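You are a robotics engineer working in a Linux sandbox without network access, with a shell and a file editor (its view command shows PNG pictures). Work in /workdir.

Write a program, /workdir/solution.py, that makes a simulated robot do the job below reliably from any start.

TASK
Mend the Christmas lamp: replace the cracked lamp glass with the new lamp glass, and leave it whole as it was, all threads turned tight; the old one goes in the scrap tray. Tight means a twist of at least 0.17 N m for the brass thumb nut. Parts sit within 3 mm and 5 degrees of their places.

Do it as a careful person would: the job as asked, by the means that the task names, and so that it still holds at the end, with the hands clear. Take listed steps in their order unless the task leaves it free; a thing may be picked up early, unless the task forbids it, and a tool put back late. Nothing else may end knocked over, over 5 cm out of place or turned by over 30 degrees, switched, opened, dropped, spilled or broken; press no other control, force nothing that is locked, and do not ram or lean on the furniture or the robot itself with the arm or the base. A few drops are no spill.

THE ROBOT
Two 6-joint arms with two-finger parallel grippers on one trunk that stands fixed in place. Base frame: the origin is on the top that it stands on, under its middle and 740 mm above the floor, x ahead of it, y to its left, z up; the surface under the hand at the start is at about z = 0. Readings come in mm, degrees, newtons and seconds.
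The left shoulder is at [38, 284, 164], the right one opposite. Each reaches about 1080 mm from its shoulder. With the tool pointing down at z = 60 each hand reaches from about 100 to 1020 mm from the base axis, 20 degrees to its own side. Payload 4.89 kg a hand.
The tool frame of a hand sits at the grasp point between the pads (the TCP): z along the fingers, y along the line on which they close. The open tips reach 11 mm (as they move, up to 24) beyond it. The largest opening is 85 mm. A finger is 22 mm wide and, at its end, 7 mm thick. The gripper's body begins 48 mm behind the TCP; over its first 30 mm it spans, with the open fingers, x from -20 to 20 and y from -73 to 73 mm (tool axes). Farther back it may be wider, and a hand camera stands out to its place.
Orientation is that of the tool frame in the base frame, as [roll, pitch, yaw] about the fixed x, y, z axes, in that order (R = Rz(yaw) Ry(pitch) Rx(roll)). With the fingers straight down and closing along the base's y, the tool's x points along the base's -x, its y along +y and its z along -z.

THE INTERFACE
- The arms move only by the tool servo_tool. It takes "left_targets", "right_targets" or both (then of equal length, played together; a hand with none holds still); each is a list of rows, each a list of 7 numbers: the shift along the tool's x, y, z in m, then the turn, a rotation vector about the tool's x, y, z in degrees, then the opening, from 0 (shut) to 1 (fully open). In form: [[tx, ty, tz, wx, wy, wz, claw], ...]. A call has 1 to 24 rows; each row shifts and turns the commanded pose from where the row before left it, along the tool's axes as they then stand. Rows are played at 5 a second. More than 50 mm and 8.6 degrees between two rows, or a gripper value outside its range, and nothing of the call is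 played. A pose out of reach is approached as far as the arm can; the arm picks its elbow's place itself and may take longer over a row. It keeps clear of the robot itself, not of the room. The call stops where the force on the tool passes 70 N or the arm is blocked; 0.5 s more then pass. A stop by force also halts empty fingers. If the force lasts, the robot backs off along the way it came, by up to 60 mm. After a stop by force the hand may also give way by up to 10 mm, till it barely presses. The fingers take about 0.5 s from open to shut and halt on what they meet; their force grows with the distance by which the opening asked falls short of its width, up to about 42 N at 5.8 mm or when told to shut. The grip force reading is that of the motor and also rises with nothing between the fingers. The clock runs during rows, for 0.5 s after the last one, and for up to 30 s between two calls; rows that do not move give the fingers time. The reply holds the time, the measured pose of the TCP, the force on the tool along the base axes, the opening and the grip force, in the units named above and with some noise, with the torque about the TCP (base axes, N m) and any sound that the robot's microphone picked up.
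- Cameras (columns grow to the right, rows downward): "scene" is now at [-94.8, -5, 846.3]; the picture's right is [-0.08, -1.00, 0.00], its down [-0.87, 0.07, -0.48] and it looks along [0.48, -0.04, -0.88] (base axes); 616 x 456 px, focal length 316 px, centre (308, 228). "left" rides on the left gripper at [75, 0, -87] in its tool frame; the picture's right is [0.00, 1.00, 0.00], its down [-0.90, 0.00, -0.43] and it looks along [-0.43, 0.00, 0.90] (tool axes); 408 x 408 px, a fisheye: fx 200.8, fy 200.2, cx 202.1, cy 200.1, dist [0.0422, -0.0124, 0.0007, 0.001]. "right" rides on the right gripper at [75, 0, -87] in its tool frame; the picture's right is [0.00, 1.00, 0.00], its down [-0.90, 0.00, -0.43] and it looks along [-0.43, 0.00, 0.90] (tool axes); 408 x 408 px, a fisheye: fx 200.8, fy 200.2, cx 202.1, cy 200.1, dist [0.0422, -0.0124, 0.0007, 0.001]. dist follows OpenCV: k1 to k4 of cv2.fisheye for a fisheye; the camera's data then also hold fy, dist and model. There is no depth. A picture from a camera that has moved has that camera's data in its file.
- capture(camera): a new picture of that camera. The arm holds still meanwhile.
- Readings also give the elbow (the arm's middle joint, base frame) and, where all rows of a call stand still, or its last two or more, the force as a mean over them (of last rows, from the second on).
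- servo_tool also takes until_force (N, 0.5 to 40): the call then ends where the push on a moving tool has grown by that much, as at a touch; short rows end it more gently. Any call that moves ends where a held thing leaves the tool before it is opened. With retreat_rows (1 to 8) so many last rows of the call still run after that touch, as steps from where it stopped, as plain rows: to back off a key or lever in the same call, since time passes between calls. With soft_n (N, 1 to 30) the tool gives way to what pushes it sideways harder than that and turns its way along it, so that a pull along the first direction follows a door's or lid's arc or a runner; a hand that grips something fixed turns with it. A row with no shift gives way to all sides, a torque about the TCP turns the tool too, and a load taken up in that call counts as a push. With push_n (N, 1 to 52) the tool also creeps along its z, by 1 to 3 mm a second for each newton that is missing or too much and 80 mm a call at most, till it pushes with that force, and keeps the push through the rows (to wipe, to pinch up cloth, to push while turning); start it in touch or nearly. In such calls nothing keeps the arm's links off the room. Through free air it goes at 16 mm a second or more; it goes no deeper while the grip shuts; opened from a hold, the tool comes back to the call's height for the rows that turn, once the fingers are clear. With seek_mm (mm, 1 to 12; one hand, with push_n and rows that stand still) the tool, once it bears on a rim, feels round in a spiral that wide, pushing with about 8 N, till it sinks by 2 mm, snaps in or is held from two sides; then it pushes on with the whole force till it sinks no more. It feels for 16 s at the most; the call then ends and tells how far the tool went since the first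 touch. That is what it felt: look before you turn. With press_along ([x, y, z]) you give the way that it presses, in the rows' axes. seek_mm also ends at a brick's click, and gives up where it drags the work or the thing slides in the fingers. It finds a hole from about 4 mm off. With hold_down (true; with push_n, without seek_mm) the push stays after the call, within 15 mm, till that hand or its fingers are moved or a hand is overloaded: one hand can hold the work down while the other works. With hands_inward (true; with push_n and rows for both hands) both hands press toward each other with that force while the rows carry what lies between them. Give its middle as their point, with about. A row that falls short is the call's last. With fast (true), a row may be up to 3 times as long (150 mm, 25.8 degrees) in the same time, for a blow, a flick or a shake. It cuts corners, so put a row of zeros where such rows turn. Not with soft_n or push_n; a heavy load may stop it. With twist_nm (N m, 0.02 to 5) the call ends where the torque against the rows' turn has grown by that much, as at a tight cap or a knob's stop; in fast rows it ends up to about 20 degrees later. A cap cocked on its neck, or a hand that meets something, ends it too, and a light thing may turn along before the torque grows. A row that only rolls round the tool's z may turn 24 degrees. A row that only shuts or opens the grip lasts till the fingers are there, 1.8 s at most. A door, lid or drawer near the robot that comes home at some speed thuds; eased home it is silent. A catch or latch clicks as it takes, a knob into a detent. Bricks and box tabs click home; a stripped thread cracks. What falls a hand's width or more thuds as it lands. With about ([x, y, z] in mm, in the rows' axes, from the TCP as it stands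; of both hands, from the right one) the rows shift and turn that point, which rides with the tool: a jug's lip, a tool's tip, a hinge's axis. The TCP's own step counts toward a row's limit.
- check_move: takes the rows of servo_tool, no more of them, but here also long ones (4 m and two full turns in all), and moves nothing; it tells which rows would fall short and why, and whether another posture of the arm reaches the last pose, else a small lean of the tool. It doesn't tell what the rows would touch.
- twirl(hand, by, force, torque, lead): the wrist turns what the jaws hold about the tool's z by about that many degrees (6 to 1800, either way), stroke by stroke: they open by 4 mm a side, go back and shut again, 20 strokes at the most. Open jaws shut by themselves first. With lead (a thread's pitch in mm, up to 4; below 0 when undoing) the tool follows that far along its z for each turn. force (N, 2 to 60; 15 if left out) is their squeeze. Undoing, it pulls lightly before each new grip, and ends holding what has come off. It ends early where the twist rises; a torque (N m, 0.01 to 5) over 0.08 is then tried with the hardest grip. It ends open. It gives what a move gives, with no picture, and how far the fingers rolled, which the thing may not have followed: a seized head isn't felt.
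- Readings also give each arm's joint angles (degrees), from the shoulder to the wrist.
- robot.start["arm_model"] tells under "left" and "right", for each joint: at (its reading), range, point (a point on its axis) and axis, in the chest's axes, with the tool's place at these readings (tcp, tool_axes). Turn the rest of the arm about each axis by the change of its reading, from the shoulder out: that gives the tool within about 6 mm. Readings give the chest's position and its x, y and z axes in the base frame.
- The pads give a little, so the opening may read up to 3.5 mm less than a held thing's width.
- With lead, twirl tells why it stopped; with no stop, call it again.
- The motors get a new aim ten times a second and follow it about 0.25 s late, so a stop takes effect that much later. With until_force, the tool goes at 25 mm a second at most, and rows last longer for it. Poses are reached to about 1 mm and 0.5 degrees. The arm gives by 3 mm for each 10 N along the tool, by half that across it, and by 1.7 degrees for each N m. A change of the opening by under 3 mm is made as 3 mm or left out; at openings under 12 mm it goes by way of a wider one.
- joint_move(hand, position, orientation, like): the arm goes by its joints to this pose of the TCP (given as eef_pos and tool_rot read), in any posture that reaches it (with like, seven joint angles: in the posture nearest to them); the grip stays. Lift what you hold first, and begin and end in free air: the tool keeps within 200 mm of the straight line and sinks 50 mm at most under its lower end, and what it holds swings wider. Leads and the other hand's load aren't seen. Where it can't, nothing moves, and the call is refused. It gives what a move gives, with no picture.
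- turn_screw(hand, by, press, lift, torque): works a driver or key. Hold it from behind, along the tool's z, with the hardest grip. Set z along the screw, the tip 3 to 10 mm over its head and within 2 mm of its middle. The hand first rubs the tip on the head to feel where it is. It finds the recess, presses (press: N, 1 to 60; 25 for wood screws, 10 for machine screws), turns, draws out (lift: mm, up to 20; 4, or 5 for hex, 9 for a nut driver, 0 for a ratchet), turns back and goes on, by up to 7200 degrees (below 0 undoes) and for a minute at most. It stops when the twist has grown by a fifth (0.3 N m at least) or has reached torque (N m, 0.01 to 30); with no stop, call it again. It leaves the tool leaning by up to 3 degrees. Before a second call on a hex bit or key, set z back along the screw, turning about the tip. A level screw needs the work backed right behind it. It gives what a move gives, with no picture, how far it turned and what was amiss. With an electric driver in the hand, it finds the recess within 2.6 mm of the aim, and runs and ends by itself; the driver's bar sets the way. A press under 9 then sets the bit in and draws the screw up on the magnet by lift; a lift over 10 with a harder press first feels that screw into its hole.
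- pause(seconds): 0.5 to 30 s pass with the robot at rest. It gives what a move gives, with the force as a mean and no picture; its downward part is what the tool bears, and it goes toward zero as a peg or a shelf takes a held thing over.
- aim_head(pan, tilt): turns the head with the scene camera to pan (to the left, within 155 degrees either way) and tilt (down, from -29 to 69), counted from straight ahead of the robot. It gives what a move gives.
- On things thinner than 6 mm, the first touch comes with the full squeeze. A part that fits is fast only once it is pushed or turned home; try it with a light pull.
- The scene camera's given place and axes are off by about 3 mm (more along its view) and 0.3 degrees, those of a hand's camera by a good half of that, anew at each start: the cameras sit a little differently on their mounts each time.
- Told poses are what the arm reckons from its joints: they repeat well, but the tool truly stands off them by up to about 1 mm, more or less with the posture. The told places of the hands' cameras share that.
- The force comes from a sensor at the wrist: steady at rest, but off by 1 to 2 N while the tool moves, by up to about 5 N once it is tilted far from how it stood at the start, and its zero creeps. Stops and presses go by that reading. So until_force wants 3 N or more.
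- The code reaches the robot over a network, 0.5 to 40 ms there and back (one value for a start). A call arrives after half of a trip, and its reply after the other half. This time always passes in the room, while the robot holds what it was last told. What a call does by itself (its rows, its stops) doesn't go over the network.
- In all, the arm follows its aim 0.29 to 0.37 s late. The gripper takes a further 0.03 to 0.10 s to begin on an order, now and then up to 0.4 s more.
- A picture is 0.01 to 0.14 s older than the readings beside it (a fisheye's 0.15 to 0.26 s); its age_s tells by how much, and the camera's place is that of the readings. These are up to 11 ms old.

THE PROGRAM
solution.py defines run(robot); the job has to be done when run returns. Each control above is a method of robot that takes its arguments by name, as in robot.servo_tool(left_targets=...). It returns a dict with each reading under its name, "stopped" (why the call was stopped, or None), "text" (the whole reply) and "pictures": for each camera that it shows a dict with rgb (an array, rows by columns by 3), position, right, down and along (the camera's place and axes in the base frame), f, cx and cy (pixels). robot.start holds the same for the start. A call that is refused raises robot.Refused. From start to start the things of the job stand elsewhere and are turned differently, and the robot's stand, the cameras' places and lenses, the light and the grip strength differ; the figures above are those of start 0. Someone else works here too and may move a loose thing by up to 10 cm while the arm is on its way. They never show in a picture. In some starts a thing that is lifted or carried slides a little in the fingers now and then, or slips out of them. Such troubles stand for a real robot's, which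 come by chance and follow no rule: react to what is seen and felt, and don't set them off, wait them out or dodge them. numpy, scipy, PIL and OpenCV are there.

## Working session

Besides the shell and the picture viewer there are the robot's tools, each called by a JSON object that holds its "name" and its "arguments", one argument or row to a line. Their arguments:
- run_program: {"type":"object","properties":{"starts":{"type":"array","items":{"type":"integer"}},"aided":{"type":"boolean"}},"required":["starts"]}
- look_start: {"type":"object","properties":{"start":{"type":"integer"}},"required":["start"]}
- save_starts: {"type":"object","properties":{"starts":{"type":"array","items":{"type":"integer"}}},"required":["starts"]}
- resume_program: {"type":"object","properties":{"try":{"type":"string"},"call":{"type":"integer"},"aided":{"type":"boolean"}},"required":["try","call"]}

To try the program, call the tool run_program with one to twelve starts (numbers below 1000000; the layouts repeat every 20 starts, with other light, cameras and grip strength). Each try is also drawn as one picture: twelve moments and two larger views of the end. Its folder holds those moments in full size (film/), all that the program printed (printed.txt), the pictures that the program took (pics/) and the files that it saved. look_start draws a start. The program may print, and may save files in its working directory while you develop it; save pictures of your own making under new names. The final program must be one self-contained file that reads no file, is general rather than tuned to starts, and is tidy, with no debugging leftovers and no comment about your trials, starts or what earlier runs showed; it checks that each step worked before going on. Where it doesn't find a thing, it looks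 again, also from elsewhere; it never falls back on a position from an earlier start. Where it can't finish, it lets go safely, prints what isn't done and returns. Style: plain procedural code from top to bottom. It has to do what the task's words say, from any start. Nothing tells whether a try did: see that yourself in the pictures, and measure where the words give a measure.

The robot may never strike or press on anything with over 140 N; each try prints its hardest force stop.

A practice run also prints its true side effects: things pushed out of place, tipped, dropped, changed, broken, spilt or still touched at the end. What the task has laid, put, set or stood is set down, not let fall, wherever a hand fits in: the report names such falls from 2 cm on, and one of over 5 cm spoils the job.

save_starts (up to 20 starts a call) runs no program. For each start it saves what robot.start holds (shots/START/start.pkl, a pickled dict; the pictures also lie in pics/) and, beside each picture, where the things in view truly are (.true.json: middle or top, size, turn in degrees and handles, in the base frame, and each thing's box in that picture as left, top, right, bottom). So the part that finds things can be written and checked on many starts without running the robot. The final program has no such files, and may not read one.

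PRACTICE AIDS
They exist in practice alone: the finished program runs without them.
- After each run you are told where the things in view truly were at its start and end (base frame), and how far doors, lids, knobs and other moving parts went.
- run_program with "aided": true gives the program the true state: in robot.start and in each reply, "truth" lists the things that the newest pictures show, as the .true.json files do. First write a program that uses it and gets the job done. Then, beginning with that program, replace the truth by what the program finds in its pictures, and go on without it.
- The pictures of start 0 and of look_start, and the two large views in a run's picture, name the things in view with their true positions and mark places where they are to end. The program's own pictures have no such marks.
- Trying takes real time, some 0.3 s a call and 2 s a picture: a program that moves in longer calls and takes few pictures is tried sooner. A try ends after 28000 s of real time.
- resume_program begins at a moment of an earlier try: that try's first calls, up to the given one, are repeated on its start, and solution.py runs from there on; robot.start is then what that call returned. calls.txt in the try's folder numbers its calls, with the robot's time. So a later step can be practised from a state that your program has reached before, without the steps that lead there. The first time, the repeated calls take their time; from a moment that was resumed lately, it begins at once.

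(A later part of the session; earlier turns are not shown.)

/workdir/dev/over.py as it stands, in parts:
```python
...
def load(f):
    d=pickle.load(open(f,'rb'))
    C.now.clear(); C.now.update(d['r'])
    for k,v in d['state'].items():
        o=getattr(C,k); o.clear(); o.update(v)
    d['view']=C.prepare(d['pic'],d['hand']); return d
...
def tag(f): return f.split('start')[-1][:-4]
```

```bash
cd /workdir && cat dev/mont.py; python3 - <<'E'
import sys; sys.path.insert(0,'dev')
from over import *
rows=[]
for s in range(6):
    for f in sorted(glob.glob('runs/015_start%d/*drops*.pkl'%s)):
        d=pickle.load(open(f,'rb'))
        ts=[(t['name'][:8],t['centre'],t['tilt']) for t in d['truth'] if 'tilt' in t and 5<t['tilt']<175 and 'leaf' not in t['name']]
        if ts: print(tag(f),np.round(d['r']['right_eef_pos']),ts)
E
```

```text
import sys,cv2,numpy as np,pickle
def load(f):
    if f.endswith('.pkl'): return cv2.cvtColor(pickle.load(open(f,'rb'))['pic']['rgb'],cv2.COLOR_RGB2BGR)
    return cv2.imread(f)
def mont(ims,out,cols=3,scale=1.0):
    h=max(i.shape[0] for i in ims); w=max(i.shape[1] for i in ims)
    ims=[cv2.copyMakeBorder(i,0,h-i.shape[0],0,w-i.shape[1],cv2.BORDER_CONSTANT) for i in ims]
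    while len(ims)%cols: ims.append(ims[0]*0)
    m=np.vstack([np.hstack(ims[i:i+cols]) for i in range(0,len(ims),cols)])
    cv2.imwrite(out,cv2.resize(m,None,fx=scale,fy=scale,interpolation=cv2.INTER_CUBIC))
if __name__=='__main__':
    mont([load(f) for f in sys.argv[4:]],sys.argv[1],int(sys.argv[2]),float(sys.argv[3]))
0/077_mend_drops [454. -41. 176.] [('lamp roo', [398.0, -51.0, 39.0], 13)]
0/078_mend_drops [473. -51. 176.] [('lamp roo', [398.0, -51.0, 39.0], 13)]
0/079_mend_drops [398. -50.  92.] [('lamp roo', [398.0, -51.0, 39.0], 13)]
0/080_mend_drops [399. -52.  67.] [('lamp roo', [398.0, -51.0, 39.0], 13)]
0/081_mend_drops [398. -52.  82.] [('lamp roo', [398.0, -51.0, 39.0], 13)]
0/082_mend_drops [398. -51.  82.] [('lamp roo', [398.0, -51.0, 39.0], 13)]
0/083_mend_drops [399. -51.  82.] [('lamp roo', [398.0, -51.0, 39.0], 13)]
0/087_mend_drops [ 490. -130.  176.] [('lamp roo', [399.0, -51.0, 39.0], 13)]
0/088_mend_drops [ 500. -127.  176.] [('lamp roo', [399.0, -51.0, 39.0], 13)]
0/089_mend_drops [ 424. -127.  150.] [('lamp roo', [399.0, -51.0, 39.0], 13)]
0/090_mend_drops [ 426. -128.  125.] [('lamp roo', [399.0, -51.0, 39.0], 13)]
0/091_mend_drops [ 425. -127.   90.] [('lamp roo', [399.0, -51.0, 39.0], 13)]
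0/092_mend_drops [ 465. -102.  176.] [('lamp roo', [409.0, -46.0, 37.0], 17), ('cracked ', [404.0, -152.0, 49.0], 70)]
0/093_mend_drops [ 479. -151.  176.] [('lamp roo', [409.0, -46.0, 37.0], 17), ('cracked ', [404.0, -152.0, 49.0], 70)]
0/094_mend_drops [ 404. -152.   88.] [('lamp roo', [409.0, -46.0, 37.0], 17), ('cracked ', [404.0, -152.0, 49.0], 70)]
0/095_mend_drops [ 405. -150.   68.] [('lamp roo', [409.0, -46.0, 37.0], 17), ('cracked ', [406.0, -155.0, 50.0], 68)]
0/096_mend_drops [ 404. -152.   78.] [('lamp roo', [409.0, -46.0, 37.0], 17), ('cracked ', [407.0, -155.0, 50.0], 69)]
0/097_mend_drops [ 404. -152.   78.] [('lamp roo', [409.0, -46.0, 37.0], 17), ('cracked ', [406.0, -154.0, 50.0], 69)]
0/098_mend_drops [ 404. -152.   78.] [('lamp roo', [409.0, -46.0, 37.0], 17), ('cracked ', [406.0, -154.0, 50.0], 69)]
1/062_mend_drops [367.   8. 199.] [('brass th', [71.0, -330.0, 12.0], 90)]
1/063_mend_drops [ 168. -292.  200.] [('brass th', [71.0, -330.0, 12.0], 90)]
1/064_mend_drops [ 167. -292.  200.] [('brass th', [71.0, -330.0, 12.0], 90)]
1/065_mend_drops [ 167. -292.  200.] [('brass th', [71.0, -330.0, 12.0], 90)]
1/066_mend_drops [ 167. -292.  200.] [('brass th', [71.0, -330.0, 12.0], 90)]
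1/067_mend_drops [ 167. -292.  200.] [('brass th', [71.0, -330.0, 12.0], 90)]
1/068_mend_drops [ 167. -292.  200.] [('brass th', [71.0, -330.0, 12.0], 90)]
1/072_mend_drops [470. -16. 198.] [('brass th', [71.0, -330.0, 12.0], 90)]
1/073_mend_drops [468. -12. 199.] [('brass th', [71.0, -330.0, 12.0], 90)]
1/074_mend_drops [393. -13. 115.] [('brass th', [71.0, -330.0, 12.0], 90)]
1/075_mend_drops [394. -11.  91.] [('brass th', [71.0, -330.0, 12.0], 90)]
1/076_mend_drops [394. -11.  54.] [('brass th', [71.0, -330.0, 12.0], 90)]
1/077_mend_drops [438.  -4. 177.] [('brass th', [71.0, -330.0, 12.0], 90)]
1/078_mend_drops [432.   0. 176.] [('brass th', [71.0, -330.0, 12.0], 90)]
1/079_mend_drops [357.   0. 115.] [('brass th', [71.0, -330.0, 12.0], 90)]
1/080_mend_drops [356.  -0.  91.] [('brass th', [71.0, -330.0, 12.0], 90)]
1/081_mend_drops [357.  -0.  54.] [('brass th', [71.0, -330.0, 12.0], 90)]
1/082_mend_drops [438.  -5. 177.] [('brass th', [71.0, -330.0, 12.0], 90)]
1/083_mend_drops [440.  -1. 176.] [('brass th', [71.0, -330.0, 12.0], 90)]
1/084_mend_drops [365.  -1. 115.] [('brass th', [71.0, -330.0, 12.0], 90)]
1/085_mend_drops [365.  -1.  90.] [('brass th', [71.0, -330.0, 12.0], 90)]
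1/086_mend_drops [365.  -1.  55.] [('brass th', [71.0, -330.0, 12.0], 90)]
1/087_mend_drops [470. -16. 175.] [('lamp roo', [385.0, -13.0, 36.0], 14), ('brass th', [71.0, -330.0, 12.0], 90)]
1/088_mend_drops [460. -14. 176.] [('lamp roo', [385.0, -13.0, 36.0], 14), ('brass th', [71.0, -330.0, 12.0], 90)]
1/089_mend_drops [385. -13.  92.] [('lamp roo', [385.0, -13.0, 36.0], 14), ('brass th', [71.0, -330.0, 12.0], 90)]
1/090_mend_drops [385. -14.  66.] [('lamp roo', [385.0, -13.0, 36.0], 14), ('brass th', [71.0, -330.0, 12.0], 90)]
1/091_mend_drops [385. -12.  81.] [('lamp roo', [385.0, -13.0, 36.0], 14), ('brass th', [71.0, -330.0, 12.0], 90)]
1/092_mend_drops [386. -13.  81.] [('lamp roo', [385.0, -13.0, 36.0], 14), ('brass th', [71.0, -330.0, 12.0], 90)]
1/093_mend_drops [385. -13.  81.] [('lamp roo', [385.0, -13.0, 36.0], 14), ('brass th', [71.0, -330.0, 12.0], 90)]
1/097_mend_drops [440. -80. 176.] [('lamp roo', [362.0, -35.0, 35.0], 7), ('brass th', [71.0, -330.0, 12.0], 90), ('cracked ', [73.0, -38.0, 28.0], 90)]
1/098_mend_drops [148. -38. 175.] [('lamp roo', [362.0, -35.0, 35.0], 7), ('brass th', [71.0, -330.0, 12.0], 90), ('cracked ', [73.0, -38.0, 28.0], 90)]
1/099_mend_drops [ 73. -39.  80.] [('lamp roo', [362.0, -35.0, 35.0], 7), ('brass th', [71.0, -330.0, 12.0], 90), ('cracked ', [73.0, -38.0, 28.0], 90)]
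1/100_mend_drops [ 73. -38.  60.] [('lamp roo', [362.0, -35.0, 35.0], 7), ('brass th', [71.0, -330.0, 12.0], 90), ('cracked ', [72.0, -38.0, 27.0], 90)]
1/101_mend_drops [ 73. -39.  70.] [('lamp roo', [362.0, -35.0, 35.0], 7), ('brass th', [71.0, -330.0, 12.0], 90), ('cracked ', [98.0, -49.0, 27.0], 90)]
1/102_mend_drops [ 73. -37. 116.] [('lamp roo', [362.0, -35.0, 35.0], 7), ('brass th', [71.0, -330.0, 12.0], 90), ('cracked ', [98.0, -49.0, 27.0], 90)]
1/103_mend_drops [ 73. -37.  70.] [('lamp roo', [362.0, -35.0, 35.0], 7), ('brass th', [71.0, -330.0, 12.0], 90), ('cracked ', [98.0, -49.0, 27.0], 90)]
2/042_mend_drops [405. 102. 198.] [('brass th', [1184.0, 1595.0, -727.0], 90)]
2/043_mend_drops [532. 324. 196.] [('brass th', [1184.0, 1595.0, -727.0], 90)]
2/044_mend_drops [536. 329. 191.] [('brass th', [1184.0, 1595.0, -727.0], 90)]
2/045_mend_drops [537. 333. 193.] [('brass th', [1184.0, 1595.0, -727.0], 90)]
2/046_mend_drops [539. 336. 193.] [('brass th', [1184.0, 1595.0, -727.0], 90)]
2/047_mend_drops [543. 338. 193.] [('brass th', [1184.0, 1595.0, -727.0], 90)]
2/048_mend_drops [541. 344. 192.] [('brass th', [1184.0, 1595.0, -727.0], 90)]
3/037_mend_drops [455.  26. 198.] [('brass th', [464.0, 25.0, 22.0], 90)]
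3/038_mend_drops [539.  24. 198.] [('brass th', [464.0, 25.0, 22.0], 90)]
3/039_mend_drops [464.  25.  92.] [('brass th', [464.0, 25.0, 22.0], 90)]
3/040_mend_drops [463.  25.  67.] [('brass th', [464.0, 25.0, 22.0], 90)]
3/041_mend_drops [463.  24.  81.] [('brass th', [464.0, 25.0, 22.0], 90)]
3/042_mend_drops [463.  25.  82.] [('brass th', [464.0, 25.0, 22.0], 90)]
3/043_mend_drops [464.  25.  82.] [('brass th', [464.0, 25.0, 22.0], 90)]
3/044_mend_drops [464.  25.  33.] [('brass th', [464.0, 25.0, 21.0], 90)]
3/045_mend_drops [520.  70. 199.] [('brass th', [445.0, 102.0, 22.0], 90)]
3/046_mend_drops [520. 102. 198.] [('brass th', [445.0, 102.0, 22.0], 90)]
3/047_mend_drops [445. 102.  93.] [('brass th', [445.0, 102.0, 22.0], 90)]
3/048_mend_drops [444. 102.  69.] [('brass th', [445.0, 102.0, 22.0], 90)]
3/049_mend_drops [444. 102.  82.] [('brass th', [445.0, 102.0, 22.0], 90)]
3/050_mend_drops [445. 102.  83.] [('brass th', [445.0, 102.0, 22.0], 90)]
3/051_mend_drops [444. 102.  83.] [('brass th', [445.0, 102.0, 22.0], 90)]
3/052_mend_drops [445. 102.  33.] [('brass th', [445.0, 102.0, 21.0], 90)]
3/053_mend_drops [455.  26. 199.] [('brass th', [375.0, 4.0, 22.0], 90)]
3/054_mend_drops [451.   4. 198.] [('brass th', [375.0, 4.0, 22.0], 90)]
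3/055_mend_drops [376.   3.  94.] [('brass th', [375.0, 4.0, 22.0], 90)]
3/056_mend_drops [375.   4.  69.] [('brass th', [375.0, 4.0, 22.0], 90)]
3/057_mend_drops [375.   3.  84.] [('brass th', [375.0, 4.0, 22.0], 90)]
3/058_mend_drops [377.   6.  95.] [('lamp roo', [324.0, -17.0, 143.0], 20), ('brass th', [375.0, 4.0, 22.0], 90)]
4/114_mend_drops [405. -92. 177.] [('lamp roo', [380.0, -73.0, 28.0], 125)]
4/115_mend_drops [455. -73. 177.] [('lamp roo', [380.0, -73.0, 28.0], 125)]
4/119_mend_drops [366. -97. 176.] [('lamp roo', [401.0, -55.0, 28.0], 125), ('cracked ', [361.0, -190.0, 36.0], 90)]
4/120_mend_drops [ 436. -190.  176.] [('lamp roo', [401.0, -55.0, 28.0], 125), ('cracked ', [361.0, -190.0, 36.0], 90)]
4/121_mend_drops [ 361. -191.   88.] [('lamp roo', [401.0, -55.0, 28.0], 125), ('cracked ', [361.0, -190.0, 36.0], 90)]
4/122_mend_drops [ 361. -191.   62.] [('lamp roo', [401.0, -55.0, 28.0], 125), ('cracked ', [361.0, -190.0, 36.0], 90)]
4/123_mend_drops [ 361. -191.   78.] [('lamp roo', [401.0, -55.0, 28.0], 125), ('cracked ', [361.0, -190.0, 36.0], 90)]
4/124_mend_drops [ 361. -190.   78.] [('lamp roo', [401.0, -55.0, 28.0], 125), ('cracked ', [361.0, -190.0, 36.0], 90)]
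4/125_mend_drops [ 361. -190.   78.] [('lamp roo', [401.0, -55.0, 28.0], 125), ('cracked ', [361.0, -190.0, 36.0], 90)]
5/056_mend_drops [422. -31. 198.] [('lamp roo', [422.0, -29.0, 28.0], 125)]
5/057_mend_drops [497. -29. 198.] [('lamp roo', [422.0, -29.0, 28.0], 125)]
5/058_mend_drops [425. -30.  77.] [('lamp roo', [424.0, -23.0, 28.0], 129)]
5/062_mend_drops [416. -47. 176.] [('lamp roo', [425.0, -13.0, 28.0], 125), ('cracked ', [452.0, -59.0, 40.0], 95)]
5/063_mend_drops [526. -58. 177.] [('lamp roo', [425.0, -13.0, 28.0], 125), ('cracked ', [452.0, -59.0, 40.0], 95)]
5/064_mend_drops [452. -59.  86.] [('lamp roo', [425.0, -13.0, 28.0], 125), ('cracked ', [452.0, -59.0, 40.0], 95)]
5/065_mend_drops [452. -59.  60.] [('lamp roo', [422.0, -15.0, 28.0], 126), ('cracked ', [451.0, -61.0, 40.0], 95)]
5/066_mend_drops [451. -60.  75.] [('lamp roo', [422.0, -15.0, 28.0], 125), ('cracked ', [451.0, -61.0, 40.0], 94)]
5/067_mend_drops [453. -58.  75.] [('lamp roo', [422.0, -14.0, 28.0], 125), ('cracked ', [452.0, -59.0, 39.0], 93)]
5/068_mend_drops [452. -59.  75.] [('lamp roo', [422.0, -14.0, 28.0], 125), ('cracked ', [452.0, -59.0, 39.0], 93)]
```

```bash
cd /workdir && python3 dev/mont.py pics/a.png 4 1.0 runs/015_start0/078*.pkl runs/015_start0/093*.pkl runs/015_start1/088*.pkl runs/015_start1/098*.pkl runs/015_start1/063*.pkl runs/015_start3/038*.pkl runs/015_start3/054*.pkl runs/015_start4/115*.pkl runs/015_start4/120*.pkl runs/015_start5/057*.pkl runs/015_start5/063*.pkl runs/015_start3/055*.pkl
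```

```text
(no output)
```

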